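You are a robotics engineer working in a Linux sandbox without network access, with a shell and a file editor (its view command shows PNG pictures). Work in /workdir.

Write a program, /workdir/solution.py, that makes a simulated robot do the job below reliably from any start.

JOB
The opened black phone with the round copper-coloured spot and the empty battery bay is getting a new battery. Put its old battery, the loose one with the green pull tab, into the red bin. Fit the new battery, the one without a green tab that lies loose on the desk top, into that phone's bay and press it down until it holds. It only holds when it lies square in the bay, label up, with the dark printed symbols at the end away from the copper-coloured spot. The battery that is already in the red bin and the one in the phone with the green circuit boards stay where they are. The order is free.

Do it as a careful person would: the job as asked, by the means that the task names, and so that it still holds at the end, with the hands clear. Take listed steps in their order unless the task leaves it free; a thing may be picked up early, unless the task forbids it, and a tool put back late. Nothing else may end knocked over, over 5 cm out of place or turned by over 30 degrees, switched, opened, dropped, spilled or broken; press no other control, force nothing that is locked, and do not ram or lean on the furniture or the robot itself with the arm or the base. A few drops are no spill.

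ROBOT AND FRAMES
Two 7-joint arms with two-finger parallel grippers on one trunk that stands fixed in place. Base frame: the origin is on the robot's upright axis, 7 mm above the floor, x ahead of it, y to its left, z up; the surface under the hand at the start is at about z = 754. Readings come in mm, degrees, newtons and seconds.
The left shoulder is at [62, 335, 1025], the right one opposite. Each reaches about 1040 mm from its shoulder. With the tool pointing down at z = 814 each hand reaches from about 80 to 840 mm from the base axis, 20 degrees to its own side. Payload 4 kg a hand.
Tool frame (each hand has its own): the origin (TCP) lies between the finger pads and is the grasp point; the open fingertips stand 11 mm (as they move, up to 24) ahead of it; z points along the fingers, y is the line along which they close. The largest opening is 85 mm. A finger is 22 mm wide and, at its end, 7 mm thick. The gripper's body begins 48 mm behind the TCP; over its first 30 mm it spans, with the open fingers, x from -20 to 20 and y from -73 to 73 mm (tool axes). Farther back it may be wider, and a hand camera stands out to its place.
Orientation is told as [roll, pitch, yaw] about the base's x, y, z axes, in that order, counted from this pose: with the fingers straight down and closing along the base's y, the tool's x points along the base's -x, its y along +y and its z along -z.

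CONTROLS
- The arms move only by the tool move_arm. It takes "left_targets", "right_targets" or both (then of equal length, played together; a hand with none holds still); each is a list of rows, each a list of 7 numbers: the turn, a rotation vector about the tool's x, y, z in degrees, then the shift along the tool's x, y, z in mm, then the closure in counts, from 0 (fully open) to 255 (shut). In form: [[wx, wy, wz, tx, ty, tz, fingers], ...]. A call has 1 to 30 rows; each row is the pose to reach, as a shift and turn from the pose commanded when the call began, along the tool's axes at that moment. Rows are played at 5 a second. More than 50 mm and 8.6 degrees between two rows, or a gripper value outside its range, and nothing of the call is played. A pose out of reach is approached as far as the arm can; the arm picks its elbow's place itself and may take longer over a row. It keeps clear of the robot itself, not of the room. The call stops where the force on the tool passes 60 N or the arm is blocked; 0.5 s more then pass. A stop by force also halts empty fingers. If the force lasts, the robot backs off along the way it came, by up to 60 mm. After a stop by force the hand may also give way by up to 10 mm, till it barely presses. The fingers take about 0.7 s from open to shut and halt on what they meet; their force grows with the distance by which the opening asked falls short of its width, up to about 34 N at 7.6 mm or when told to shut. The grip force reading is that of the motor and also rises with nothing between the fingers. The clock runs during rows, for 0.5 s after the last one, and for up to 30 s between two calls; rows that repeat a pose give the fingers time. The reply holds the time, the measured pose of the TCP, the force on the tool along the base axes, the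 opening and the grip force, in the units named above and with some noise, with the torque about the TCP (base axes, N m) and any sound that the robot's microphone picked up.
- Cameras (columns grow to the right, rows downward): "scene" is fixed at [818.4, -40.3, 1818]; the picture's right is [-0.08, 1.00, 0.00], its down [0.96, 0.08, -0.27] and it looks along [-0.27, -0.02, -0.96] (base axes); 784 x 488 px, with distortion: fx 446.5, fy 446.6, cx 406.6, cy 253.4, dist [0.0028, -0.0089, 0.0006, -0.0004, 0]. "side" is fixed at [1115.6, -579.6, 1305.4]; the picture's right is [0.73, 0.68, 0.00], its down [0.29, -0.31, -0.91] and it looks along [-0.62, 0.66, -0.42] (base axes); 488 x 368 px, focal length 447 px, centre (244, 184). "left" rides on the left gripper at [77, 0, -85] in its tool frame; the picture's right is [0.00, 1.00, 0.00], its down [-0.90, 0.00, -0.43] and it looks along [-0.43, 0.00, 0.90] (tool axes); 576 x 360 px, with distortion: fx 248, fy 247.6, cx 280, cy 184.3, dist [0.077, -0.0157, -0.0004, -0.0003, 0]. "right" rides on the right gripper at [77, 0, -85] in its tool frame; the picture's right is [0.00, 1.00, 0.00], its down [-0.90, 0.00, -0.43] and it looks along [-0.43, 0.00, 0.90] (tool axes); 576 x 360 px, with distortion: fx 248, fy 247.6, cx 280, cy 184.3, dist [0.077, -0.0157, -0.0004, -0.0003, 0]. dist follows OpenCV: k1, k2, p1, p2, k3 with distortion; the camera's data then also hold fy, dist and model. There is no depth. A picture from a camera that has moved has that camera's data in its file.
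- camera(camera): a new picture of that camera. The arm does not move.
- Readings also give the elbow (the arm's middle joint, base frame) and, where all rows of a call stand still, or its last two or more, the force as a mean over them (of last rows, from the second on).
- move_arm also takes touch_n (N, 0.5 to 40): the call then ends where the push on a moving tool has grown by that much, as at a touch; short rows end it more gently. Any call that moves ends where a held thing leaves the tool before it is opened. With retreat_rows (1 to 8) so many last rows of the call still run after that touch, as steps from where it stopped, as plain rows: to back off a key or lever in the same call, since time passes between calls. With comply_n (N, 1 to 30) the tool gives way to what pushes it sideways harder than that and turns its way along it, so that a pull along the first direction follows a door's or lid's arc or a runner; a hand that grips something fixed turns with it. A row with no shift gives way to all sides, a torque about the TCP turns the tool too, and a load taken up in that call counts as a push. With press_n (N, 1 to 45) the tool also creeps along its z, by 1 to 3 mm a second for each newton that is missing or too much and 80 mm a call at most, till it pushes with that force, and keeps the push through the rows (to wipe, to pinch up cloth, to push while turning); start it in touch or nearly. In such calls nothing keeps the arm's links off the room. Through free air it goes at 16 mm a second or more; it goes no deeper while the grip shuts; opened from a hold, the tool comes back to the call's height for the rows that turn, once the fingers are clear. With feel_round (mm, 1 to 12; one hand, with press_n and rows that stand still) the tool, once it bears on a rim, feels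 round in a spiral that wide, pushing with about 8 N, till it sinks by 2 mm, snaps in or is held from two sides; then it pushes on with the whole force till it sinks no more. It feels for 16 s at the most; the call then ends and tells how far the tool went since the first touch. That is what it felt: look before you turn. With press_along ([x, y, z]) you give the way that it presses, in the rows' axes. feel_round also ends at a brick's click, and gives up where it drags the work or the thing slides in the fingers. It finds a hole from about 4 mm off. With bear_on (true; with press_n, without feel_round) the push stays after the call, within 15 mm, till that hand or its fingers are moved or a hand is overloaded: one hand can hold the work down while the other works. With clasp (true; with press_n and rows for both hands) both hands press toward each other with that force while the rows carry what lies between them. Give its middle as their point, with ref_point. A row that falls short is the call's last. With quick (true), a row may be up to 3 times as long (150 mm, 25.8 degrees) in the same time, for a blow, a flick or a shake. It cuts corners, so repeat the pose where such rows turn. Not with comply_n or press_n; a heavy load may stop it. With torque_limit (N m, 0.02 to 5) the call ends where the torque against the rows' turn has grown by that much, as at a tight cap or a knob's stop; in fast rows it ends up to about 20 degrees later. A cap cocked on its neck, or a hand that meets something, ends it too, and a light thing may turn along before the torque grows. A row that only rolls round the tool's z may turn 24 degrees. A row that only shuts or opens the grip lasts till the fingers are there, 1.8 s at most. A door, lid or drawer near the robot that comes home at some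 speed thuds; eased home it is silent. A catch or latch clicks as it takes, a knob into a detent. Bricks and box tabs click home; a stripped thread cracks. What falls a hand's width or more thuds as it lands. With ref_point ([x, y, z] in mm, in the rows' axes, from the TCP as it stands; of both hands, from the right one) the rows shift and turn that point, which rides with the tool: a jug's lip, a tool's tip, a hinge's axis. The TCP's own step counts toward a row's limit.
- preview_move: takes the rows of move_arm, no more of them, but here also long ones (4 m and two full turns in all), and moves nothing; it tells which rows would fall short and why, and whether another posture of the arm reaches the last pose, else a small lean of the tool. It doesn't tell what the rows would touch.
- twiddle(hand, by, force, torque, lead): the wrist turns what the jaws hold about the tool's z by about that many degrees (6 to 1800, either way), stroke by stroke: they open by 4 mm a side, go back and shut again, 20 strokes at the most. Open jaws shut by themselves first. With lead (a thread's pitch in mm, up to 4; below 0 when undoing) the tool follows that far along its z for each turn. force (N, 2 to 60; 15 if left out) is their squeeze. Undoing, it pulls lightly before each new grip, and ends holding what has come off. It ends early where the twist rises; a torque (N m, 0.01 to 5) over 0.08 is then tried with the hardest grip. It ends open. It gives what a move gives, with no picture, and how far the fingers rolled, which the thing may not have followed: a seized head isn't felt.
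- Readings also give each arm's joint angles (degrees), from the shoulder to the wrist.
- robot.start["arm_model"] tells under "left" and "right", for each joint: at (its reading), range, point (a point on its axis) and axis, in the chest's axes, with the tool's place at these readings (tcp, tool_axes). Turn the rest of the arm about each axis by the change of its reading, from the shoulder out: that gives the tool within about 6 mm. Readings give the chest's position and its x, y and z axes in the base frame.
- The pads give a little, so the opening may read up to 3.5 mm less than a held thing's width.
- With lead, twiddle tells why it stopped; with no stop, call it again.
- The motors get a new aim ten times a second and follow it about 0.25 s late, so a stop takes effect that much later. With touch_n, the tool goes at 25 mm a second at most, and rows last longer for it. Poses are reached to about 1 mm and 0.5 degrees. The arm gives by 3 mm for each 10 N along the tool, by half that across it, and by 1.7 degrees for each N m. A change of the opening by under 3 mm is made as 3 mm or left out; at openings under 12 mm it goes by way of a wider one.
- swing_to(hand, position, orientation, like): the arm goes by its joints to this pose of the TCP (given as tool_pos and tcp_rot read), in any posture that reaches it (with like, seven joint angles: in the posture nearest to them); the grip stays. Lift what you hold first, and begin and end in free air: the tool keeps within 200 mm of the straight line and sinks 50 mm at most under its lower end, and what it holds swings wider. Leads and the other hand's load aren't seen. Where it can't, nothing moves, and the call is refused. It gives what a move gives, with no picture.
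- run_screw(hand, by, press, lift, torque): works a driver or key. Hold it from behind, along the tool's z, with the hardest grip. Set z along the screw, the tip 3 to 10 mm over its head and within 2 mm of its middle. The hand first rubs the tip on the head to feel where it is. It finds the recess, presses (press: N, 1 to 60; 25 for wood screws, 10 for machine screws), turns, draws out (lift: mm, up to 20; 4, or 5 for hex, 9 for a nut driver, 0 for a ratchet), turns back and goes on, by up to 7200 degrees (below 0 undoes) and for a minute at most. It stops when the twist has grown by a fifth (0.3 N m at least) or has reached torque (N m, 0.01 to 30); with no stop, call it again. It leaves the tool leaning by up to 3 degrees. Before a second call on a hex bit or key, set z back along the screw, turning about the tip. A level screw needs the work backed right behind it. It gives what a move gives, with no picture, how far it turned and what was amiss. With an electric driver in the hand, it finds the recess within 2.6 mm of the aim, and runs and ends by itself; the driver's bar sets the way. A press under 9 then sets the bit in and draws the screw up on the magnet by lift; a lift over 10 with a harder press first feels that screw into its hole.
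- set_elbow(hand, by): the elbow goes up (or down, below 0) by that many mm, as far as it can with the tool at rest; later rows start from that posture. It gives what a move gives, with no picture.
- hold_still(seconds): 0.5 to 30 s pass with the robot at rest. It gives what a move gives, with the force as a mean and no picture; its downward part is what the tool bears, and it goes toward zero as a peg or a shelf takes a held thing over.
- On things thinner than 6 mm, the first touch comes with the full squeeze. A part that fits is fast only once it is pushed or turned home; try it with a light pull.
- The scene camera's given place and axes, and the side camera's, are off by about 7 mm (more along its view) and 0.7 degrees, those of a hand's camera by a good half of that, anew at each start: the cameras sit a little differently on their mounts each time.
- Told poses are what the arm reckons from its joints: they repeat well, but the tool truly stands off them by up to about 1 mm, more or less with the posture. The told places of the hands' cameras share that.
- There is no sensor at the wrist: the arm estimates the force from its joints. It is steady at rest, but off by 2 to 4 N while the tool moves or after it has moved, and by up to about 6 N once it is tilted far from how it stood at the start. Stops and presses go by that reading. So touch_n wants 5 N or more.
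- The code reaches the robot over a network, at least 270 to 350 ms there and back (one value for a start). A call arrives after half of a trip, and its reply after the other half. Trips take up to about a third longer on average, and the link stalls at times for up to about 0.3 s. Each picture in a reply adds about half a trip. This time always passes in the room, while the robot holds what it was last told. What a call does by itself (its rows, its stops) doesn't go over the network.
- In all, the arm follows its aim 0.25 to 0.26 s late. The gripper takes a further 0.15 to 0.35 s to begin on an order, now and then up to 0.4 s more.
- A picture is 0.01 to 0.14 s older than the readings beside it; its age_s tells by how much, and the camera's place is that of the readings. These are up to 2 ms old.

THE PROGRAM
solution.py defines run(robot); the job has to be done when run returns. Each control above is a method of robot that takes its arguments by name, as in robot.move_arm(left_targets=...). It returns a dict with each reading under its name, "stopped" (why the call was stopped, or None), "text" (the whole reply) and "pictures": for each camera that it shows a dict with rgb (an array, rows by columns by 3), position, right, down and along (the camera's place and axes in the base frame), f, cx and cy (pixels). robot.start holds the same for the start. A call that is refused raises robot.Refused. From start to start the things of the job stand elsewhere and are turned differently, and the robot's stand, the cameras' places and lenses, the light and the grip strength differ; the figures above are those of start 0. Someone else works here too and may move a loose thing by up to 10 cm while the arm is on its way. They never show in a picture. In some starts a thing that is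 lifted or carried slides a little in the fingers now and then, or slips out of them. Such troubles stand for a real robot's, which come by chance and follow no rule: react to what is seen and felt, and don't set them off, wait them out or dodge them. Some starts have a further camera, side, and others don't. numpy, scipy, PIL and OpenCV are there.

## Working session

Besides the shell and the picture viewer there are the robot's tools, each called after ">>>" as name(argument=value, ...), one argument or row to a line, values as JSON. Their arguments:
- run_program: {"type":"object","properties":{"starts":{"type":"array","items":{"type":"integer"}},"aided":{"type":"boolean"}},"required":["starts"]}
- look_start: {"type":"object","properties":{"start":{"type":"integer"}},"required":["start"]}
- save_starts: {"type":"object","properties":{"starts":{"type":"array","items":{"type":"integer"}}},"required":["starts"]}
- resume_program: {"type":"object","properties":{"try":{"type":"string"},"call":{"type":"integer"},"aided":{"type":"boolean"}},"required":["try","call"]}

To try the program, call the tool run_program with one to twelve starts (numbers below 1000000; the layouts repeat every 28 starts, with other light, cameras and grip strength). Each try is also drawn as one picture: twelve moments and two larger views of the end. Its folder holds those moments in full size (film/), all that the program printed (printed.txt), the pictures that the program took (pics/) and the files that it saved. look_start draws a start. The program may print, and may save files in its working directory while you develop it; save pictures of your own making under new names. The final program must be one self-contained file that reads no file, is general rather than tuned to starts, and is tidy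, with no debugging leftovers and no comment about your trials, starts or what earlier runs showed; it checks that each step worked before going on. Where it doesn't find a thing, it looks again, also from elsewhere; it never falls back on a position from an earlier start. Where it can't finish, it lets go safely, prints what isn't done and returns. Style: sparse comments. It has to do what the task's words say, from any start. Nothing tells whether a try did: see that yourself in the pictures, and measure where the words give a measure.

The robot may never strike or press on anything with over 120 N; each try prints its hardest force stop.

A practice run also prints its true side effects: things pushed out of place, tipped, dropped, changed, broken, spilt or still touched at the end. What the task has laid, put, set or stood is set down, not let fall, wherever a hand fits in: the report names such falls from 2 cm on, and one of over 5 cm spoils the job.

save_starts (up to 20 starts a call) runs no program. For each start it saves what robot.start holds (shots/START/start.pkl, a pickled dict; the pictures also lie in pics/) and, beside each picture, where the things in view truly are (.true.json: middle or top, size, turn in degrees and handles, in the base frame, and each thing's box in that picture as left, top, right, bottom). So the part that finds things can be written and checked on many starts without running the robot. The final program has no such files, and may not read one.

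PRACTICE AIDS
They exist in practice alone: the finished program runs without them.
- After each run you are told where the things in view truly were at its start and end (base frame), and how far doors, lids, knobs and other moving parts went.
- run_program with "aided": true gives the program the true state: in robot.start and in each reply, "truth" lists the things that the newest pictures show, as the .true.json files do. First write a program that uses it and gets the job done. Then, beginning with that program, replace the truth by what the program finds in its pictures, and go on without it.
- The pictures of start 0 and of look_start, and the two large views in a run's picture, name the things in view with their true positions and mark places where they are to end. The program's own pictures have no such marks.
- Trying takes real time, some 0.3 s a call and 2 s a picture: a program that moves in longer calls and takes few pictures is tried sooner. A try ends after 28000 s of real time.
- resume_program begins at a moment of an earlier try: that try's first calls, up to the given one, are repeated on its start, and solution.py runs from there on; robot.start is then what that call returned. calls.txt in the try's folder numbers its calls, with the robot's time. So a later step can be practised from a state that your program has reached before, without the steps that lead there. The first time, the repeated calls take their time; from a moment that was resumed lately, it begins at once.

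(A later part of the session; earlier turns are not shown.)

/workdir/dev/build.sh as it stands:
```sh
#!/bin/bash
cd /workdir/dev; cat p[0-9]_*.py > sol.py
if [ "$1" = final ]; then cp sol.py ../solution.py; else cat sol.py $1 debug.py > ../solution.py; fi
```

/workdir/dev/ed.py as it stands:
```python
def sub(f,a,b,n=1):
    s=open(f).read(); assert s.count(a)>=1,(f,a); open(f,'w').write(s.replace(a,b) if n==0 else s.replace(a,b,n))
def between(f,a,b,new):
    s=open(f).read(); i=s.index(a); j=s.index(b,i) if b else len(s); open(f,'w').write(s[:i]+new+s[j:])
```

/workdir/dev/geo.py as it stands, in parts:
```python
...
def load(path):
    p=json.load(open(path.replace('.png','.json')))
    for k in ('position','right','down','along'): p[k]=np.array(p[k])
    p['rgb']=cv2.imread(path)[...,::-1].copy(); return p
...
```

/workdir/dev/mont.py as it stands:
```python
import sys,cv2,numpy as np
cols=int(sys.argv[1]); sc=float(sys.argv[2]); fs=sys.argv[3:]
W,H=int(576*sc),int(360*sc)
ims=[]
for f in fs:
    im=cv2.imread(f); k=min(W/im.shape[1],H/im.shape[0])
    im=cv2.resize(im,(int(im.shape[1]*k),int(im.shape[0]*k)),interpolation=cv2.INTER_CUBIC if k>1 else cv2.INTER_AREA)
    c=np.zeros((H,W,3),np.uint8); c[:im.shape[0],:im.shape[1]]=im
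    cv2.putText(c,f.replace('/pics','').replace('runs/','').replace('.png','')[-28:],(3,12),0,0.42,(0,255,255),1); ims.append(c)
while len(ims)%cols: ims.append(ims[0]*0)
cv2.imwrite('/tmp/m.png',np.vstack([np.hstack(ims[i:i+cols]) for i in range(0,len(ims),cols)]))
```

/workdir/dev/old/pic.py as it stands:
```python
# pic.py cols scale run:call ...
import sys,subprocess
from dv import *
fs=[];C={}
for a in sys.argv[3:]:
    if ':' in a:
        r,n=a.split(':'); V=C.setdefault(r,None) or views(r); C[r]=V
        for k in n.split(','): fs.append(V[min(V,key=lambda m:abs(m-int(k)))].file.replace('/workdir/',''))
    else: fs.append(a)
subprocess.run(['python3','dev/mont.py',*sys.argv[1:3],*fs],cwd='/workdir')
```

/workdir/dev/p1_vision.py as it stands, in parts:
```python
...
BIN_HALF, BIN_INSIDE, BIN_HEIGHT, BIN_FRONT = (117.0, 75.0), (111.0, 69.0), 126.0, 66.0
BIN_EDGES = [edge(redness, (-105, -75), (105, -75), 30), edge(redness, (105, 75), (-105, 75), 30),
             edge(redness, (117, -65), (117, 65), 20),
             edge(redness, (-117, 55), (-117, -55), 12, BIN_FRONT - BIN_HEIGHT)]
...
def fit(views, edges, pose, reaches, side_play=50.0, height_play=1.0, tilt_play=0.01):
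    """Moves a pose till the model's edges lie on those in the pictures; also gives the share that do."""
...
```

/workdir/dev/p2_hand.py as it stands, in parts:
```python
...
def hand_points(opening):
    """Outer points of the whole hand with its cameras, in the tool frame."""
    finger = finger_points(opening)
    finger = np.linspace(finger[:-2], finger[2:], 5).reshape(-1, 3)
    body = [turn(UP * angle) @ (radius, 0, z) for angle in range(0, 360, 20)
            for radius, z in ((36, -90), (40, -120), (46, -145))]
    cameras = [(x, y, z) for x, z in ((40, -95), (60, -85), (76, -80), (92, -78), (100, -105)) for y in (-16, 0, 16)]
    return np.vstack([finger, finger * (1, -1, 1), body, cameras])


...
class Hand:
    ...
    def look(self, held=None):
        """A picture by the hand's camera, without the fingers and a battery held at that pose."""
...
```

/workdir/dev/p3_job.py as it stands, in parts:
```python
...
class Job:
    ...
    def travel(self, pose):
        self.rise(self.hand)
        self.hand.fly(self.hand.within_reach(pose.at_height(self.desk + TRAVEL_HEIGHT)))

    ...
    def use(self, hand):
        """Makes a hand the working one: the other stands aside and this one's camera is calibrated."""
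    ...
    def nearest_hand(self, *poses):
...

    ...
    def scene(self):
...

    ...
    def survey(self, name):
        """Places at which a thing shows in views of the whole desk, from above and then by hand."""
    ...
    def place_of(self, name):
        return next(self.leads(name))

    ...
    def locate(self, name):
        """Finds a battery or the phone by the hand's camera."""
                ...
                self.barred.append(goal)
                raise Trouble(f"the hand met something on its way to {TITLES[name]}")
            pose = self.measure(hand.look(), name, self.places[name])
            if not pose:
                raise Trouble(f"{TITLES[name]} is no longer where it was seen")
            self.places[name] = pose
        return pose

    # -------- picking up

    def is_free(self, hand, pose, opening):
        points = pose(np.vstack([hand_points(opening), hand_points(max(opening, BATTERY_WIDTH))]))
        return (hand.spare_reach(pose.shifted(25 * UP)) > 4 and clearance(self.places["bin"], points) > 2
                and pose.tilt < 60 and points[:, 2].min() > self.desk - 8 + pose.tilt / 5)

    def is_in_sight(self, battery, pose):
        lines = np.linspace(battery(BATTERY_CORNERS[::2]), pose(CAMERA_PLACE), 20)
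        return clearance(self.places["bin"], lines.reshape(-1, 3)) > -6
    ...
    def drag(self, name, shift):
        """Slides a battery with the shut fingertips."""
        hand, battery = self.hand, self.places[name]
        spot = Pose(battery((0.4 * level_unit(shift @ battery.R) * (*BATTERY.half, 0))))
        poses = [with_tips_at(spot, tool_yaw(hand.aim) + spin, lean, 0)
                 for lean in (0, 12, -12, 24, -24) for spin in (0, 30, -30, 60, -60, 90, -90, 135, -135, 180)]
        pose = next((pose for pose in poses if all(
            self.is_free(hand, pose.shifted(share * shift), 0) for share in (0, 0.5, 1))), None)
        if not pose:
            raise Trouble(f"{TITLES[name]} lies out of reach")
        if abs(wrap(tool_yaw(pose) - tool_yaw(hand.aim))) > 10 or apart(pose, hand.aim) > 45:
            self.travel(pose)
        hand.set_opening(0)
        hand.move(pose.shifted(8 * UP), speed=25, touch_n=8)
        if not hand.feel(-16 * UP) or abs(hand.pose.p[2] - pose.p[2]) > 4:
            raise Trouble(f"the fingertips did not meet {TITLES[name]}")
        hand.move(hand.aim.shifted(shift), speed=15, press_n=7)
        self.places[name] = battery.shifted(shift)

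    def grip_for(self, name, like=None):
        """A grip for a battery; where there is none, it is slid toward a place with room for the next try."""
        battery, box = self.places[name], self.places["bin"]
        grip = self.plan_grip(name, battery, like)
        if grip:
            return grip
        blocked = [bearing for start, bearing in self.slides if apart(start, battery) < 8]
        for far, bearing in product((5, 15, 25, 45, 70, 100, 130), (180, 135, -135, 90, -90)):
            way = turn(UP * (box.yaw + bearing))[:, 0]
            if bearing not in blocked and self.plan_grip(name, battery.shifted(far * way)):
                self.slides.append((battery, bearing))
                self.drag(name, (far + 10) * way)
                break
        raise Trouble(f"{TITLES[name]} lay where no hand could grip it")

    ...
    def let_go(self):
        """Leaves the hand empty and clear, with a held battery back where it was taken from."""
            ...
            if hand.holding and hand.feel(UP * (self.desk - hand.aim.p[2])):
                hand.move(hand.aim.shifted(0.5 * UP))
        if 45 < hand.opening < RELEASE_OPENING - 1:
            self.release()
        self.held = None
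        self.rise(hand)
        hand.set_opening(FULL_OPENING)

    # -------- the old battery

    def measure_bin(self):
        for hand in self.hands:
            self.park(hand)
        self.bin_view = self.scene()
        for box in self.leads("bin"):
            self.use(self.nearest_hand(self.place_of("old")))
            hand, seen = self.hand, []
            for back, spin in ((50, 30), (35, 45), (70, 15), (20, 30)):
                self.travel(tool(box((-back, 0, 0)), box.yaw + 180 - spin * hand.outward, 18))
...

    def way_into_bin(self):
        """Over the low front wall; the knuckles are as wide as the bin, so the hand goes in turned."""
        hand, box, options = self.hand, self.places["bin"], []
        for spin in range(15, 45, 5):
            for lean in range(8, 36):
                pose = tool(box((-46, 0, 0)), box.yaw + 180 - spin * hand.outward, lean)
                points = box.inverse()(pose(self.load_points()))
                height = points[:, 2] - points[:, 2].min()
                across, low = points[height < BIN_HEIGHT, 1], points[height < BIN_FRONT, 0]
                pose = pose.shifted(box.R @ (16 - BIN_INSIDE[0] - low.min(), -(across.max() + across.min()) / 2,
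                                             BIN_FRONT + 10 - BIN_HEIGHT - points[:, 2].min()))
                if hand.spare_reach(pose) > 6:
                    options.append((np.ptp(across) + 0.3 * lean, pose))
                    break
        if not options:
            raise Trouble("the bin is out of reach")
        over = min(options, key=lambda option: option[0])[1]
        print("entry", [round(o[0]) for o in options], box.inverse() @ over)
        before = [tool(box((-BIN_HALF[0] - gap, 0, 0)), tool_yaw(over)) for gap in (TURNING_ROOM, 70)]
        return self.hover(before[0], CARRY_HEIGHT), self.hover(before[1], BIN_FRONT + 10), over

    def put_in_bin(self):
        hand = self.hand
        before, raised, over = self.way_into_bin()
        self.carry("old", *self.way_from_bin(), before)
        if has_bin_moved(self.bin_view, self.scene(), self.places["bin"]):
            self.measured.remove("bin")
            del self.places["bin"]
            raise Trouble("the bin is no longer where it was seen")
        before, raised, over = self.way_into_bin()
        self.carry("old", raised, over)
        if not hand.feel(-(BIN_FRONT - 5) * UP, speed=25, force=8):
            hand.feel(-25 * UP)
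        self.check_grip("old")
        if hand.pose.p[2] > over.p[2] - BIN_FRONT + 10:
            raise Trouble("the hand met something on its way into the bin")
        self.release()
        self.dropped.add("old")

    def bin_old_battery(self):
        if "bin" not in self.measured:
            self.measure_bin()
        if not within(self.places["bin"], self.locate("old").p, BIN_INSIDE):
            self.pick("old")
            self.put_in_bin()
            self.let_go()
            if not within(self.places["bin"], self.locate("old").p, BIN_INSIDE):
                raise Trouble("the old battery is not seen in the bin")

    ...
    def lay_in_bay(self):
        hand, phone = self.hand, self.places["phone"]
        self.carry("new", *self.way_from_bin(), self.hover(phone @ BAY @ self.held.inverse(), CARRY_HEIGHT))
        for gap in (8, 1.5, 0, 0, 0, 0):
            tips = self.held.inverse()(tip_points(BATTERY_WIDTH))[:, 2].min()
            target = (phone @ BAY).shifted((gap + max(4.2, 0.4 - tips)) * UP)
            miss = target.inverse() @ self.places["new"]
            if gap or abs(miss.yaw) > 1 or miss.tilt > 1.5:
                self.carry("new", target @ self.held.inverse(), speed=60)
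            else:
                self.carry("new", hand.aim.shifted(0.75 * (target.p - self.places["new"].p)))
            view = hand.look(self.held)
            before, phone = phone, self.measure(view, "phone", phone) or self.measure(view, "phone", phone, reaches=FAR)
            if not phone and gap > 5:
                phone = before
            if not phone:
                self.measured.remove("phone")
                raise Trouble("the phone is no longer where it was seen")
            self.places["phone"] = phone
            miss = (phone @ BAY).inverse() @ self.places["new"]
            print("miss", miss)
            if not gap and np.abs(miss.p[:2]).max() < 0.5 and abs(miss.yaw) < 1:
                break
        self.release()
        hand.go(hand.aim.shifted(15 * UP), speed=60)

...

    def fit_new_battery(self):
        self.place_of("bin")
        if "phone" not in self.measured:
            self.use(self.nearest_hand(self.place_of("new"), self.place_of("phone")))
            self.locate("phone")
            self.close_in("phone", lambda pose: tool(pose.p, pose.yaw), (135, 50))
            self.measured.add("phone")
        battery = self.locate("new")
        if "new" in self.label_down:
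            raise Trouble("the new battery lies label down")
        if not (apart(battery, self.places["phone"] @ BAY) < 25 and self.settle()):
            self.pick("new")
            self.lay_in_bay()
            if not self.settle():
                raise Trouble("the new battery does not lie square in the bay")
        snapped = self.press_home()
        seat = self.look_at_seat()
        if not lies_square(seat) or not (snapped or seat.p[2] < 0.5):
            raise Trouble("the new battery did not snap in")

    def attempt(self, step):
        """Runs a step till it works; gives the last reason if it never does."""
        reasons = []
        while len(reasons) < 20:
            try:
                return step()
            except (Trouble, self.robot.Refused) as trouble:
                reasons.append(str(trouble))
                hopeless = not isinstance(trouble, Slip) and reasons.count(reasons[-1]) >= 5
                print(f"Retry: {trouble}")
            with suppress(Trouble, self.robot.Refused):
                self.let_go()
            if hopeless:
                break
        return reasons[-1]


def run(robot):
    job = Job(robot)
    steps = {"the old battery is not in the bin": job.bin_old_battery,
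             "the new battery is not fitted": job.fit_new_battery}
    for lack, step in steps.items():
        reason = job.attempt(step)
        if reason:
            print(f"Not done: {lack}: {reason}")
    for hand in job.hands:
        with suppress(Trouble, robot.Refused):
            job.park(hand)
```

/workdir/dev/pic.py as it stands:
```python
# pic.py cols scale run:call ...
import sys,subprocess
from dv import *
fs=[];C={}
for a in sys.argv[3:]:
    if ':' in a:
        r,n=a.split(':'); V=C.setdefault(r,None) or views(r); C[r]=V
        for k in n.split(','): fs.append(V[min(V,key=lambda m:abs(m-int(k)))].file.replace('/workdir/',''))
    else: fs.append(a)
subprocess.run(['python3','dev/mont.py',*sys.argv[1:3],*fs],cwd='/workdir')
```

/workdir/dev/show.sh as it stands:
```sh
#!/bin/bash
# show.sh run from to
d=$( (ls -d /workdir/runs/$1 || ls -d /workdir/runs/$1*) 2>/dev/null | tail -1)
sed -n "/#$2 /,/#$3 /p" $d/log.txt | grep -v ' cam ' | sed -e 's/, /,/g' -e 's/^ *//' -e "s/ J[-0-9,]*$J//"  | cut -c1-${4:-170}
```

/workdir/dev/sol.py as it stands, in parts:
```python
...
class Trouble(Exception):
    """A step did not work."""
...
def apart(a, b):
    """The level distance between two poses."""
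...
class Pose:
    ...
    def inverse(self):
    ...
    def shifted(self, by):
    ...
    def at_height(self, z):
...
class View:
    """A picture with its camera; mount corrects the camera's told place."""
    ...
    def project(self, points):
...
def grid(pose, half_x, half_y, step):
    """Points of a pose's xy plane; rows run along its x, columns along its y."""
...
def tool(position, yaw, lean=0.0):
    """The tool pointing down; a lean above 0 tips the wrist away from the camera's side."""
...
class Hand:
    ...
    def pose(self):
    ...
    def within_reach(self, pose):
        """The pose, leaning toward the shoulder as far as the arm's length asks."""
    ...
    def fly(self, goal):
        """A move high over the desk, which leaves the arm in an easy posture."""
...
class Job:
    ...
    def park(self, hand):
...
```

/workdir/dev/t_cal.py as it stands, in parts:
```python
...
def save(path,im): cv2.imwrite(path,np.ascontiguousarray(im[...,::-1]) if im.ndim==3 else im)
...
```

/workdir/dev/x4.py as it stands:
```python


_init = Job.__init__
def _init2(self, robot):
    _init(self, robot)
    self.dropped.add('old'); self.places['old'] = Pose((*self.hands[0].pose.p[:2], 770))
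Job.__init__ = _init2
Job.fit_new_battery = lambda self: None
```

View /workdir/runs/030_start20/film.png

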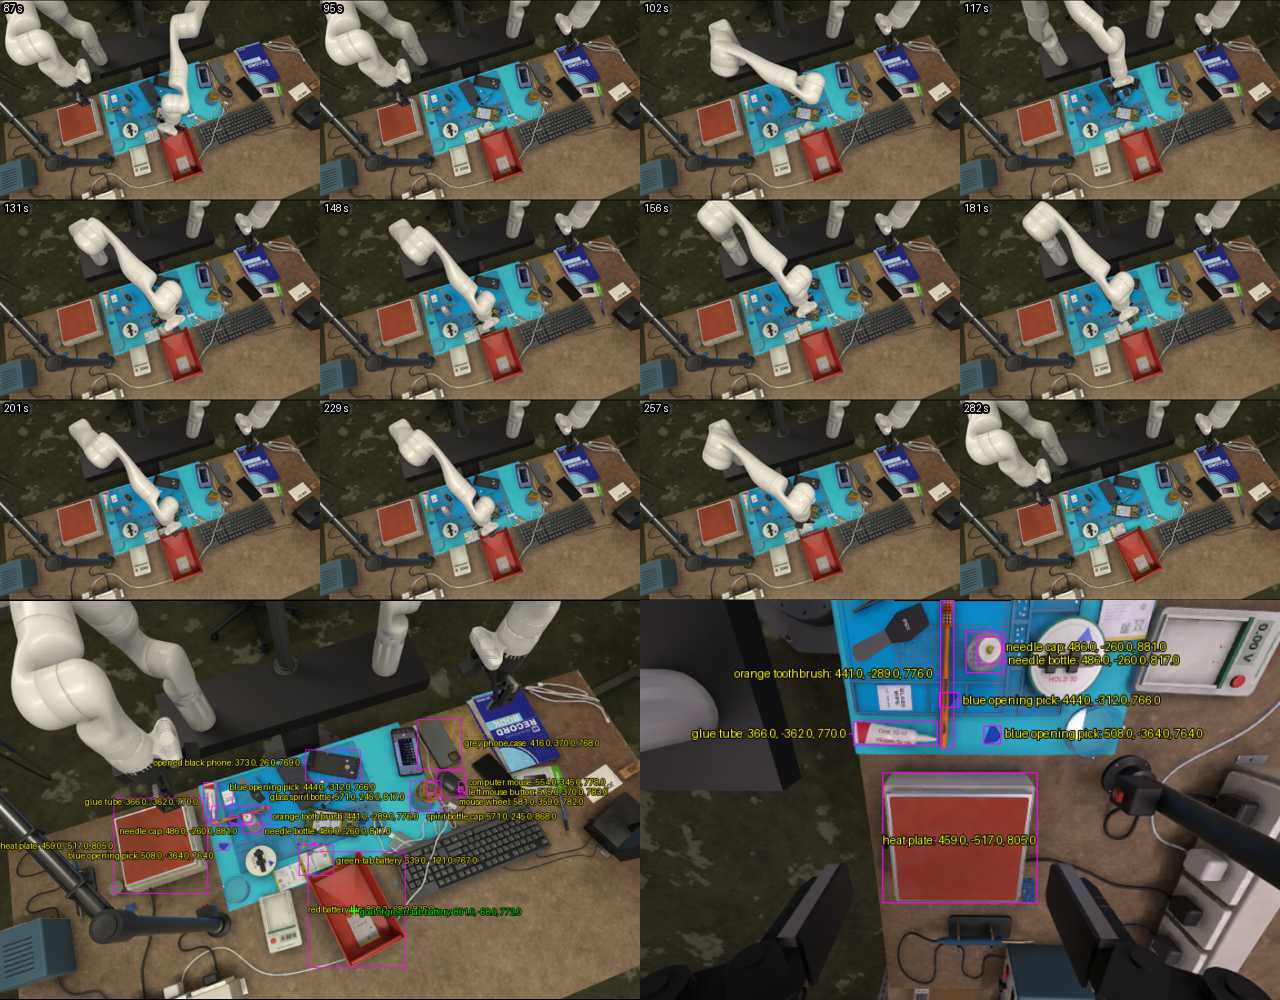

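```bash
cd /workdir/runs/030_start20 && ls film pics | head -40; python3 - <<'EOF'
from PIL import Image
import glob
fs=sorted(glob.glob('film/*'))
print([ (f,Image.open(f).size) for f in fs][-4:])
a=Image.open(fs[9]); b=Image.open(fs[10])
W,H=a.size
box=(int(.35*W),int(.3*H),int(.7*W),int(.95*H))
o=Image.new('RGB',(2*600,700))
for i,im in enumerate((a,b)): o.paste(im.crop(box).resize((600,700),Image.LANCZOS),(600*i,0))
o.save('/tmp/m.png')
EOF
grep -n 'TRUE' log.txt | head -8; sed -n '/#70 /,/#72 /p' log.txt
```

```text
film:
00_87s.png
01_95s.png
02_102s.png
03_117s.png
04_131s.png
05_148s.png
06_156s.png
07_181s.png
08_201s.png
09_229s.png
10_257s.png
11_282s.png

pics:
066_scene.json
066_scene.png
067_scene.json
067_scene.png
069_right.json
069_right.png
072_right.json
072_right.png
074_right.json
074_right.png
077_right.json
077_right.png
079_right.json
079_right.png
082_right.json
082_right.png
084_right.json
084_right.png
086_right.json
086_right.png
089_right.json
089_right.png
104_right.json
104_right.png
117_right.json
[('film/08_201s.png', (640, 400)), ('film/09_229s.png', (640, 400)), ('film/10_257s.png', (640, 400)), ('film/11_282s.png', (640, 400))]
1:      TRUE green-tab battery [649.0, -72.0, 768.0] -163.0 3
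2:      TRUE red battery bin [806.0, -54.0, 828.0] -91.0 1
3:      TRUE opened black phone [373.0, 26.0, 769.0] -30.0 0
4:      TRUE new battery [660.0, -162.0, 765.0] 0.0 0
38:      TRUE green-tab battery [650.0, -72.0, 767.0] -163.0 2
40:      TRUE green-tab battery [638.0, -80.0, 769.0] 180.0 4
43:      TRUE green-tab battery [638.0, -80.0, 767.0] 180.0 2
50:      TRUE new battery [660.0, -165.0, 765.0] 1.0 0
  #70 t267.2 r [637.8, -92.5, 793.1] [0.0, 0.1, -31.0] F [0.3, 1.2, 2.8] w 0.0 23.7 J6,63,-39,62,38,67,106 touch_n=6.0 stopped in row 7 (right hand): TOUCH
  #71 t272.0 r [637.3, -144.3, 792.1] [0.6, 0.1, -30.9] F [-2.1, 5.2, 6.4] w 0.0 23.6 J0,61,-40,68,38,64,108 press_n=7
      TRUE green-tab battery [639.0, -120.0, 767.0] -178.0 2
      TRUE red battery bin [800.0, -68.0, 828.0] -83.0 1
      TRUE new battery [659.0, -204.0, 765.0] 2.0 0
Retry: the old battery lay where no hand could grip it
  #72 t275.0 r [636.5, -147.3, 941.6] [0.1, 0.1, -31.0] F [0.0, 1.4, -2.9] w 0.0 24.1 J1,51,-43,57,32,82,114
```

View /tmp/m.png

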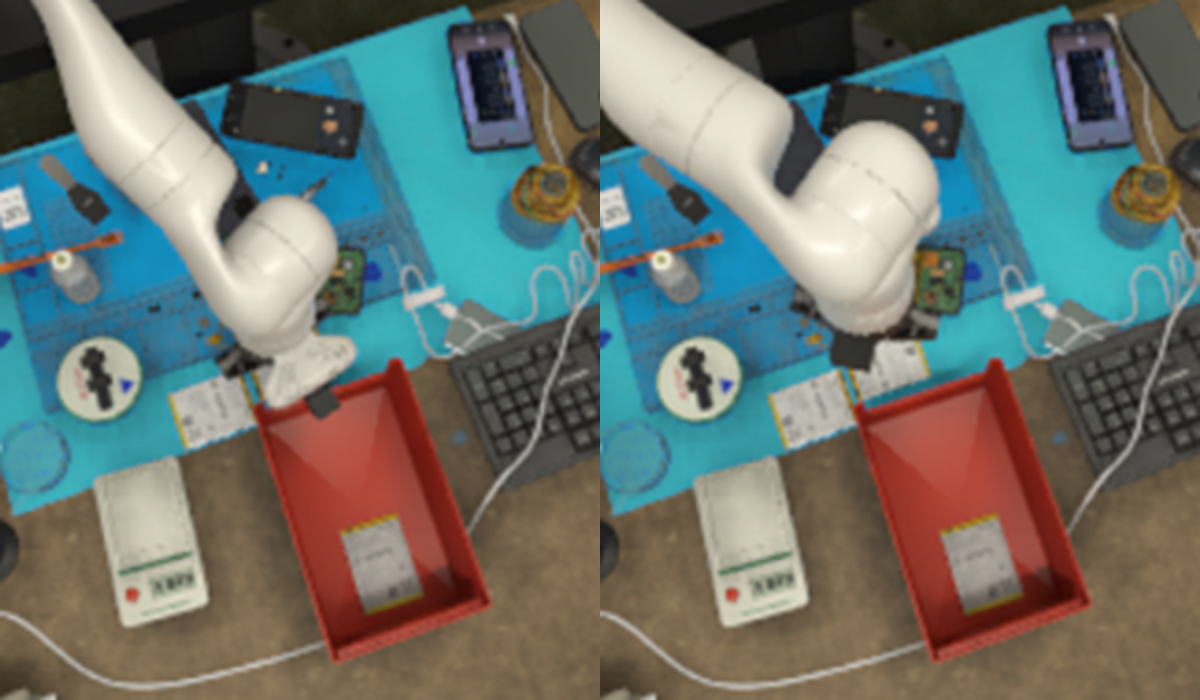

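```bash
cd /workdir/dev && cat > x6.py <<'EOF'


def run(robot):
    job = Job(robot)
    job.park(job.hands[0]); h = job.hands[1]
    out = []
    for yaw, lean, p, cam in ((43, 0, (760, -300, 1050), 'side'), (-47, 0, (760, -300, 1050), 'side'), (90, 0, (640, -100, 1100), 'scene')):
        h.fly(h.within_reach(tool(p, yaw, lean)))
        out.append((h.pose.p, h.pose.R, robot.camera(camera=cam)['pictures'][cam]))
    import pickle; pickle.dump(out, open('hand.pkl', 'wb'))
EOF
./build.sh x6.py
```

```text
(no output)
```

>>> run_program(
  starts=[0],
  aided=true,
)

```text
start 0: the program ran to its end; ended at 60 s after 18 calls; force stops 0; side effects: none; picture: runs/032_start0/film.png
truly, at the start (base frame, mm): green-tab battery middle [509.0, 153.0, 756.0], turned -87.0 degrees; red battery bin middle [834.0, -42.0, 818.0], turned -88.0 degrees; opened black phone middle [397.0, 15.0, 760.0], turned -27.0 degrees; needle cap middle [525.0, -264.0, 871.0], turned -87.0 degrees; spirit bottle cap middle [584.0, 244.0, 859.0], turned -87.0 degrees; steel tweezers middle [420.0, -201.0, 761.0], turned -65.0 degrees; tweezer leg middle [415.0, -209.0, 761.0], turned to -0.0 degrees (shut 0.0, open 4.0); grey back shell middle [434.0, -103.0, 760.0], turned -75.0 degrees; speaker cover middle [366.0, -46.0, 762.0], turned -27.0 degrees; needle bottle middle [525.0, -264.0, 808.0], turned -87.0 degrees; cased phone middle [419.0, 252.0, 758.0], turned -99.0 degrees; flat pry tool middle [407.0, -250.0, 758.0], turned -61.0 degrees; board cover middle [422.0, 63.0, 762.0], turned -27.0 degrees; white phone plug middle [342.0, 308.0, 756.0], turned 96.0 degrees
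truly, at the end (base frame, mm): green-tab battery middle [509.0, 153.0, 756.0], turned -87.0 degrees; red battery bin middle [834.0, -42.0, 818.0], turned -88.0 degrees; opened black phone middle [397.0, 15.0, 760.0], turned -27.0 degrees; spirit bottle cap middle [584.0, 244.0, 859.0], turned -87.0 degrees; needle cap middle [525.0, -264.0, 871.0], turned -87.0 degrees; grey phone case middle [422.0, 361.0, 758.0], turned -82.0 degrees; shield can middle [629.0, -91.0, 757.0], turned -79.0 degrees; silver battery middle [587.0, -57.0, 764.0], turned -26.0 degrees; pink pull tab middle [624.0, -110.0, 757.0], turned -62.0 degrees; shield can middle [632.0, -134.0, 757.0], turned -92.0 degrees; shield can middle [609.0, -127.0, 757.0], turned -83.0 degrees; yellow flex strip middle [622.0, -140.0, 757.0], turned -77.0 degrees; opened green-board phone middle [592.0, -43.0, 763.0], turned -26.0 degrees; shield can middle [601.0, -145.0, 757.0], turned -94.0 degrees; shield can middle [613.0, -154.0, 757.0], turned -78.0 degrees; glass spirit bottle middle [584.0, 244.0, 808.0], turned -87.0 degrees
truly, parts that move: tweezer leg turns from 0 (shut) to 4 (open) degrees: -0 at the start, -0 to -0 on the way, -0 at the end; left mouse button slides from 0 (shut) to 1 (open) mm: -0 at the start, -0 to -0 on the way, -0 at the end; mouse wheel turns from 0 (shut) to 360 (open) degrees: -0 at the start, -0 to -0 on the way, -0 at the end; right mouse button slides from 0 (shut) to 1 (open) mm: -0 at the start, -0 to -0 on the way, -0 at the end; record book cover turns from 0 (shut) to 185 (open) degrees: -0 at the start, -0 to -0 on the way, -0 at the end; board holder jaw slides from 0 (shut) to 26 (open) mm: -0 at the start, -0 to -0 on the way, -0 at the end; boom lamp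 switch turns from -12 (shut) to 12 (open) degrees: -12 at the start, -12 to -12 on the way, -12 at the end; red test button slides from 0 (shut) to 2 (open) mm: -0 at the start, -0 to -0 on the way, -0 at the end
```

```bash
cd /workdir/dev && cat > hv.py <<'EOF'
from sol import *
import pickle
out=pickle.load(open('/workdir/runs/032_start0/hand.pkl','rb'))
ims=[]
for i,(p,R,pic) in enumerate(out):
    T=Pose(p,R); v=View(pic)
    # orthographic resample in a tool plane
    if i==1: P=T@Pose((0,0,-80),np.array([[0,0,-1],[0,1,0],[1,0,0.]]))
    else: P=T@Pose((0,0,-80),np.array([[0,1,0],[0,0,1],[1,0,0.]]))
    print(T.inverse()(v.pose.p))
    pts=grid(P,120,120,0.5); im=cv2.remap(v.rgb,v.project(pts).astype(np.float32),None,cv2.INTER_CUBIC)
    im=np.clip(255*(im/255.)**0.6,0,255).astype(np.uint8)
    for k in range(-120,121,40):
        a=int((k+120)*2); cv2.line(im,(a,0),(a,480),(255,255,0),1); cv2.line(im,(0,a),(480,a),(255,255,0),1)
        cv2.putText(im,str(k),(a+2,12),0,.4,(255,0,0)); cv2.putText(im,str(k-80),(2,a-2),0,.4,(255,0,0))
    ims.append(im)
cv2.imwrite('/tmp/m.png',np.hstack(ims)[...,::-1])
EOF
python3 hv.py
```

```text
[-100.64488493 -472.1111517  -192.53209492]
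[-472.88553146   97.04598616 -193.93803317]
[ -66.379526   -199.31876062 -712.44861583]
```

View /tmp/m.png

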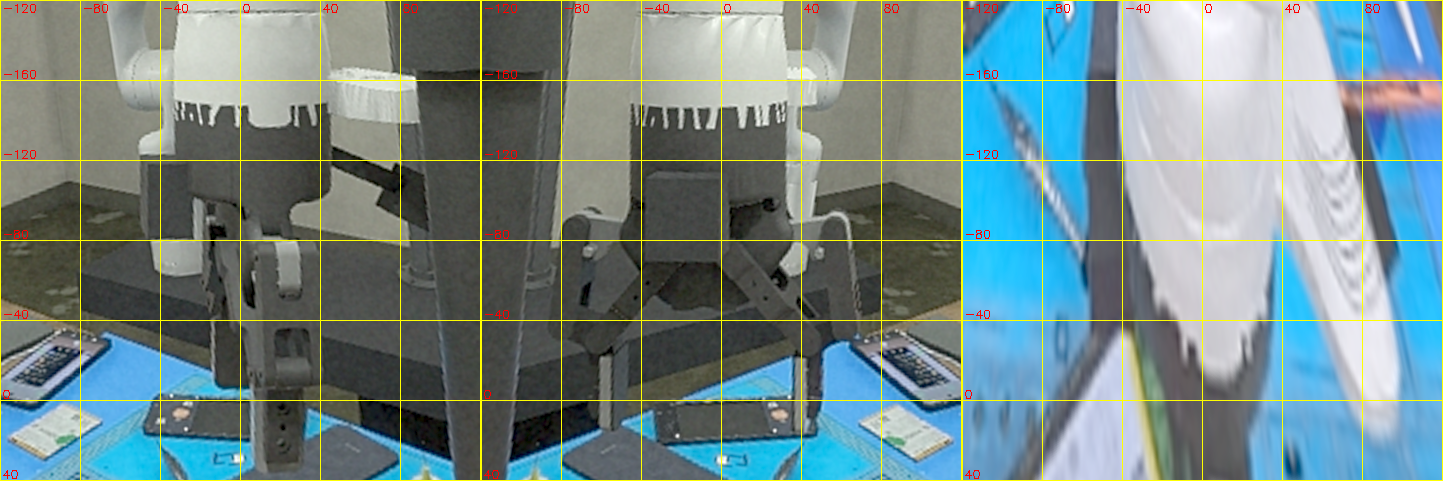

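```bash
cd /workdir/dev && python3 - <<'EOF'
from ed import *
sub('p2_hand.py','''    return np.vstack([finger, finger * (1, -1, 1), body, cameras])
''','''    fittings = [(x, side * y, z) for x, y, z in ((-58, 18, -80), (-58, 18, -122), (80, 46, -140)) for side in (-1, 1)]
    return np.vstack([finger, finger * (1, -1, 1), body, cameras, fittings])
''')
sub('p3_job.py',"if apart(start, battery) < 8]","if apart(start, battery) < 20]")
sub('p3_job.py',"(180, 135, -135, 90, -90)):\n            way","(180, 90, -90)):\n            way")
EOF
./build.sh x4.py
```

```text
(no output)
```

>>> resume_program(
  try="023_start20",
  call=48,
  aided=true,
)

```text
start 20: the program ran to its end; ended at 420 s after 134 calls; force stops 0; side effects: none; picture: runs/033_start20/film.png
truly, at the start (base frame, mm): green-tab battery middle [491.0, 158.0, 765.0], turned -90.0 degrees; red battery bin middle [806.0, -54.0, 828.0], turned -91.0 degrees; opened black phone middle [373.0, 26.0, 769.0], turned -30.0 degrees; needle cap middle [486.0, -260.0, 881.0], turned -90.0 degrees; needle bottle middle [486.0, -260.0, 817.0], turned -90.0 degrees; tweezer leg middle [379.0, -198.0, 770.0], turned to -0.0 degrees (shut 0.0, open 4.0); steel tweezers middle [384.0, -191.0, 770.0], turned -68.0 degrees; flat pry tool middle [369.0, -239.0, 767.0], turned -64.0 degrees; grey back shell middle [404.0, -94.0, 770.0], turned -78.0 degrees; orange toothbrush middle [441.0, -289.0, 776.0], turned 88.0 degrees; silicone repair mat middle [459.0, -110.0, 766.0], turned -90.0 degrees; earpiece speaker middle [536.0, -192.0, 767.0], turned -91.0 degrees; earpiece speaker middle [536.0, -140.0, 767.0], turned -96.0 degrees; blue opening pick middle [445.0, -312.0, 766.0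], turned 110.0 degrees; precision screwdriver swivel cap middle [499.0, -47.0, 773.0], turned to -0.0 degrees (shut 0.0, open 360.0); wipe sachet middle [370.0, -311.0, 767.0], turned -89.0 degrees
truly, at the end (base frame, mm): green-tab battery middle [639.0, 19.0, 767.0], turned 179.0 degrees; red battery bin middle [804.0, -50.0, 828.0], turned -99.0 degrees; opened black phone middle [373.0, 26.0, 769.0], turned -30.0 degrees; needle cap middle [486.0, -260.0, 881.0], turned -90.0 degrees; spirit bottle cap middle [571.0, 245.0, 868.0], turned -90.0 degrees; needle bottle middle [486.0, -260.0, 817.0], turned -90.0 degrees; heat plate middle [459.0, -517.0, 805.0], turned -90.0 degrees; grey phone case middle [416.0, 370.0, 768.0], turned -85.0 degrees; orange toothbrush middle [441.0, -289.0, 776.0], turned 88.0 degrees; glass spirit bottle middle [571.0, 245.0, 817.0], turned -90.0 degrees; blue opening pick middle [445.0, -312.0, 766.0], turned 110.0 degrees; glue tube middle [366.0, -362.0, 770.0], turned -93.0 degrees; blue opening pick middle [508.0, -364.0, 764.0], turned -50.0 degrees; computer mouse middle [554.0, 345.0, 778.0], turned -62.0 degrees; left mouse button middle [575.0, 370.0, 783.0], slid to -0.0 (shut 0.0, open 1.0); mouse wheel middle [581.0, 359.0, 782.0], turned to -0.0 degrees (shut 0.0, open 360.0)
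truly, parts that move: tweezer leg turns from 0 (shut) to 4 (open) degrees: -0 at the start, -0 to -0 on the way, -0 at the end; precision screwdriver swivel cap turns from 0 (shut) to 360 (open) degrees: -0 at the start, -0 to -0 on the way, -0 at the end; green battery pull tab turns from 0 (shut) to 150 (open) degrees: 6.4 at the start, -0 to 6.4 on the way, 1 at the end; left mouse button slides from 0 (shut) to 1 (open) mm: -0 at the start, -0 to -0 on the way, -0 at the end; mouse wheel turns from 0 (shut) to 360 (open) degrees: -0 at the start, -0 to -0 on the way, -0 at the end; pad Enter key slides from 0 (shut) to 2 (open) mm: -0 at the start, -0 to -0 on the way, -0 at the end; pad plus key slides from 0 (shut) to 2 (open) mm: -0 at the start, -0 to -0 on the way, -0 at the end; pad minus key slides from 0 (shut) to 2 (open) mm: -0 at the start, -0 to -0 on the way, -0 at the end
Retry: the old battery lay where no hand could grip it
Retry: the hand met something on its way to the old battery
Retry: the hand met something on its way to the old battery
Retry: the old battery lay where no hand could grip it
Retry: the hand met something on its way to the old battery
Retry: the hand met something on its way to the old battery
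Retry: the hand met something on its way to the old battery
Not done: the old battery is not in the bin: the hand met something on its way to the old battery
```

```bash
cd /workdir/dev && ./show.sh 033_start20 27 134 130 | grep  'TRUE\|Retry\|TOUCH\|press_n\|depth' | sed 's/stopped in row.*//' ; python3 pic.py 2 1 033_start20:55,125
```

```text
#27 t146.9 r [606.3,-69.0,793.6] [-0.1,0.7,-166.3] F [5.4,0.8,6.7] w 0.0 25.0 press_n=7
TRUE green-tab battery [638.0,-81.0,769.0] 180.0 4
Retry: the old battery lay where no hand could grip it
TRUE green-tab battery [638.0,-81.0,768.0] 180.0 3
#37 t175.6 r [639.5,-98.0,804.3] [0.5,-0.5,-31.5] F [0.8,0.2,1.0] w 0.0 24.8 touch_n=6.0 
Retry: the fingertips did not meet the old battery
TRUE red battery bin [806.0,-53.0,828.0] -91.0 1
#46 t200.0 r [638.8,-64.1,793.3] [-0.2,0.0,-31.0] F [-0.4,-0.6,2.7] w 0.0 24.0 touch_n=6.0 
TRUE green-tab battery [639.0,-81.0,768.0] 180.0 3
#47 t206.8 r [641.7,23.7,791.9] [-0.1,-0.4,-31.2] F [-1.9,-4.4,9.0] w 0.0 23.1 press_n=7
TRUE green-tab battery [640.0,-6.0,767.0] -178.0 2
#48 t209.3 r [642.1,45.3,791.7] [0.0,-0.4,-31.2] F [0.2,-4.1,7.0] w 0.0 23.3 press_n=7
TRUE green-tab battery [641.0,9.0,767.0] -176.0 2
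TRUE red battery bin [804.0,-46.0,828.0] -97.0 1
Retry: the old battery lay where no hand could grip it
Retry: the old battery is no longer where it was seen
#77 t273.4 l [629.2,11.3,793.2] [-0.2,0.0,123.3] F [-1.7,0.7,2.0] w 0.0 24.7 touch_n=6.0 
TRUE green-tab battery [642.0,9.0,767.0] -176.0 2
#78 t275.4 l [617.8,11.4,793.1] [-0.7,0.6,123.5] F [5.8,0.9,7.0] w 0.0 25.1 press_n=7
TRUE green-tab battery [639.0,7.0,767.0] 180.0 2
Retry: the old battery lay where no hand could grip it
#87 t294.9 l [638.0,34.5,861.7] [2.1,26.6,90.4] F [-0.7,1.8,-2.2] w 85.3 0.3 touch_n=8 
TRUE red battery bin [804.0,-47.0,828.0] -97.0 1
Retry: the hand met something on its way to the old battery
#98 t323.9 l [640.2,35.8,855.5] [-1.8,-26.3,-89.0] F [-0.1,0.0,-1.3] w 85.3 1.1 touch_n=8 
TRUE red battery bin [805.0,-48.0,828.0] -98.0 1
Retry: the hand met something on its way to the old battery
#106 t345.8 l [638.6,22.1,792.7] [0.0,-0.2,-59.7] F [-0.1,-0.2,1.0] w 0.0 25.2 touch_n=6.0 
#107 t348.1 l [639.5,33.9,792.5] [0.0,-0.8,-59.9] F [-1.5,-4.3,7.9] w 0.0 25.1 press_n=7
TRUE green-tab battery [640.0,16.0,767.0] 180.0 2
Retry: the old battery lay where no hand could grip it
TRUE green-tab battery [639.0,19.0,767.0] 179.0 2
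#117 t373.4 l [640.5,44.1,854.5] [0.8,13.9,89.4] F [-0.8,1.7,2.4] w 84.7 0.0 touch_n=8 
TRUE red battery bin [805.0,-49.0,828.0] -98.0 1
Retry: the hand met something on its way to the old battery
#125 t394.5 l [641.2,45.0,855.6] [-1.5,-14.3,-90.8] F [0.6,0.3,0.0] w 84.7 0.1 touch_n=8 
TRUE red battery bin [804.0,-49.0,828.0] -98.0 1
Retry: the hand met something on its way to the old battery
#132 t414.1 l [640.9,43.9,856.4] [2.0,11.9,89.0] F [-2.5,0.3,1.5] w 84.7 0.4 touch_n=8 
TRUE red battery bin [805.0,-50.0,828.0] -99.0 1
Retry: the hand met something on its way to the old battery
TRUE red battery bin [804.0,-50.0,828.0] -99.0 1
```

View /tmp/m.png

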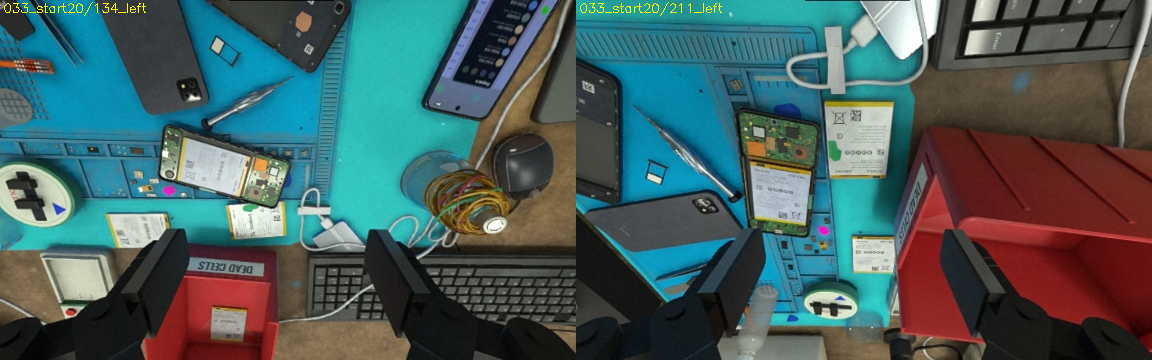

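```bash
cd /workdir/dev && python3 - <<'EOF'
from ed import *
f='p3_job.py'
sub('p2_hand.py','''    fittings = [(x, side * y, z) for x, y, z in ((-58, 18, -80), (-58, 18, -122), (80, 46, -140)) for side in (-1, 1)]
''','''    fittings = [(x, share * y, z) for x, y, z in ((-58, 18, -80), (-40, 18, -80), (-58, 18, -122), (80, 46, -140))
                for share in (-1, -0.5, 0, 0.5, 1)]
''')
sub(f,'''        pose = next((pose for pose in poses if all(
            self.is_free(hand, pose.shifted(share * shift), 0) for share in (0, 0.5, 1))), None)
''','''        way = np.linspace(0 * shift, shift, int(np.linalg.norm(shift) / 8) + 2)
        pose = next((pose for pose in poses if all(self.is_free(hand, pose.shifted(by), 0) for by in way)), None)
''')
between(f,"    # -------- the old battery\n","    def way_into_bin","    # -------- the old battery\n\n")
sub(f,"    # -------- picking up\n",'''    def measure_bin(self, hand):
        for other in self.hands:
            self.park(other)
        self.bin_view = self.scene()
        for box in self.survey("bin"):
            self.use(hand)
            seen = []
            for back, spin in ((50, 30), (35, 45), (70, 15), (20, 30)):
                self.travel(tool(box((-back, 0, 0)), box.yaw + 180 - spin * hand.outward, 18))
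                view = hand.look()
                pose, share = fit([view], BIN_EDGES, box.at_height(self.desk + BIN_HEIGHT), (30, 12, 4, 2))
                if share > 0.55 and fit([view], BIN_EDGES[2:], pose, (2,))[1] > 0.4:
                    box = self.places["bin"] = pose
                    if any(apart(pose, other) < 4 and abs(pose.yaw - other.yaw) < 2 for other in seen):
                        self.measured.add("bin")
                        return
                    seen.append(pose)
        raise Trouble("the bin was not found")

    # -------- picking up
''')
sub(f,'''            self.measured.remove("bin")
            del self.places["bin"]
''','')
sub(f,'''                self.measured.remove("phone")
''','')
sub(f,'''            self.measure_bin()
''','''            self.measure_bin(self.nearest_hand(self.place_of("old")))
''')
between(f,"    def fit_new_battery(self):\n","            self.locate(\"phone\")",'''    def fit_new_battery(self):
        self.place_of("bin")
        if "phone" not in self.measured:
            self.measure_bin(self.nearest_hand(self.place_of("new"), self.place_of("phone")))
''')
between(f,"    def attempt(self, step):","def run(robot)",'''    def attempt(self, step):
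        """Runs a step till it works; gives the last reason if it never does."""
        reasons, slipped = [], False
        while len(reasons) < 20:
            if not slipped:
                self.measured.clear()
            try:
                return step()
            except (Trouble, self.robot.Refused) as trouble:
                reasons.append(str(trouble))
                slipped = isinstance(trouble, Slip)
                print(f"Retry: {trouble}")
            with suppress(Trouble, self.robot.Refused):
                self.let_go()
            if not slipped and reasons.count(reasons[-1]) >= 5:
                break
        return reasons[-1]


''')
sub(f,'''    steps = {"the old battery is not in the bin": job.bin_old_battery,
             "the new battery is not fitted": job.fit_new_battery}''','''    steps = {"the new battery is not fitted": job.fit_new_battery,
             "the old battery is not in the bin": job.bin_old_battery}''')
EOF
./build.sh x4.py; grep -n 'measured' p3_job.py
```

```text
37:        self.measured, self.dropped, self.label_down = set(), set(), set()
202:                        self.measured.add("bin")
420:        if "bin" not in self.measured:
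495:        if "phone" not in self.measured:
499:            self.measured.add("phone")
518:                self.measured.clear()
```

>>> resume_program(
  try="023_start20",
  call=48,
  aided=true,
)

```text
start 20: the program ran to its end; ended at 319 s after 110 calls; force stops 0; side effects: none; picture: runs/034_start20/film.png
truly, at the start (base frame, mm): green-tab battery middle [491.0, 158.0, 765.0], turned -90.0 degrees; red battery bin middle [806.0, -54.0, 828.0], turned -91.0 degrees; opened black phone middle [373.0, 26.0, 769.0], turned -30.0 degrees; needle cap middle [486.0, -260.0, 881.0], turned -90.0 degrees; needle bottle middle [486.0, -260.0, 817.0], turned -90.0 degrees; tweezer leg middle [379.0, -198.0, 770.0], turned to -0.0 degrees (shut 0.0, open 4.0); steel tweezers middle [384.0, -191.0, 770.0], turned -68.0 degrees; flat pry tool middle [369.0, -239.0, 767.0], turned -64.0 degrees; grey back shell middle [404.0, -94.0, 770.0], turned -78.0 degrees; orange toothbrush middle [441.0, -289.0, 776.0], turned 88.0 degrees; silicone repair mat middle [459.0, -110.0, 766.0], turned -90.0 degrees; earpiece speaker middle [536.0, -192.0, 767.0], turned -91.0 degrees; earpiece speaker middle [536.0, -140.0, 767.0], turned -96.0 degrees; blue opening pick middle [445.0, -312.0, 766.0], turned 110.0 degrees; precision screwdriver swivel cap middle [499.0, -47.0, 773.0], turned to -0.0 degrees (shut 0.0, open 360.0); wipe sachet middle [370.0, -311.0, 767.0], turned -89.0 degrees
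truly, at the end (base frame, mm): green-tab battery middle [781.0, -36.0, 774.0], turned 119.0 degrees; red battery bin middle [806.0, -54.0, 828.0], turned -91.0 degrees; opened black phone middle [373.0, 26.0, 769.0], turned -30.0 degrees; needle cap middle [486.0, -260.0, 881.0], turned -90.0 degrees; spirit bottle cap middle [571.0, 245.0, 868.0], turned -90.0 degrees; needle bottle middle [486.0, -260.0, 817.0], turned -90.0 degrees; grey phone case middle [416.0, 370.0, 768.0], turned -85.0 degrees; heat plate middle [459.0, -517.0, 805.0], turned -90.0 degrees; orange toothbrush middle [441.0, -289.0, 776.0], turned 88.0 degrees; glass spirit bottle middle [571.0, 245.0, 817.0], turned -90.0 degrees; blue opening pick middle [445.0, -312.0, 766.0], turned 110.0 degrees; glue tube middle [366.0, -362.0, 770.0], turned -93.0 degrees; computer mouse middle [554.0, 345.0, 778.0], turned -62.0 degrees; left mouse button middle [575.0, 370.0, 783.0], slid to -0.0 (shut 0.0, open 1.0); blue opening pick middle [508.0, -364.0, 764.0], turned -50.0 degrees; mouse wheel middle [581.0, 359.0, 782.0], turned to -0.0 degrees (shut 0.0, open 360.0)
truly, parts that move: tweezer leg turns from 0 (shut) to 4 (open) degrees: -0 at the start, -0 to -0 on the way, -0 at the end; precision screwdriver swivel cap turns from 0 (shut) to 360 (open) degrees: -0 at the start, -0 to -0 on the way, -0 at the end; green battery pull tab turns from 0 (shut) to 150 (open) degrees: 6.4 at the start, -0 to 6.4 on the way, 2.9 at the end; left mouse button slides from 0 (shut) to 1 (open) mm: -0 at the start, -0 to -0 on the way, -0 at the end; mouse wheel turns from 0 (shut) to 360 (open) degrees: -0 at the start, -0 to -0 on the way, -0 at the end; pad Enter key slides from 0 (shut) to 2 (open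) mm: -0 at the start, -0 to -0 on the way, -0 at the end; pad plus key slides from 0 (shut) to 2 (open) mm: -0 at the start, -0 to -0 on the way, -0 at the end; pad minus key slides from 0 (shut) to 2 (open) mm: -0 at the start, -0 to -0 on the way, -0 at the end
Retry: the old battery lay where no hand could grip it
Retry: the old battery lay where no hand could grip it
Retry: the old battery lay where no hand could grip it
```

```bash
cd /workdir/dev && ./build.sh
```

```text
(no output)
```

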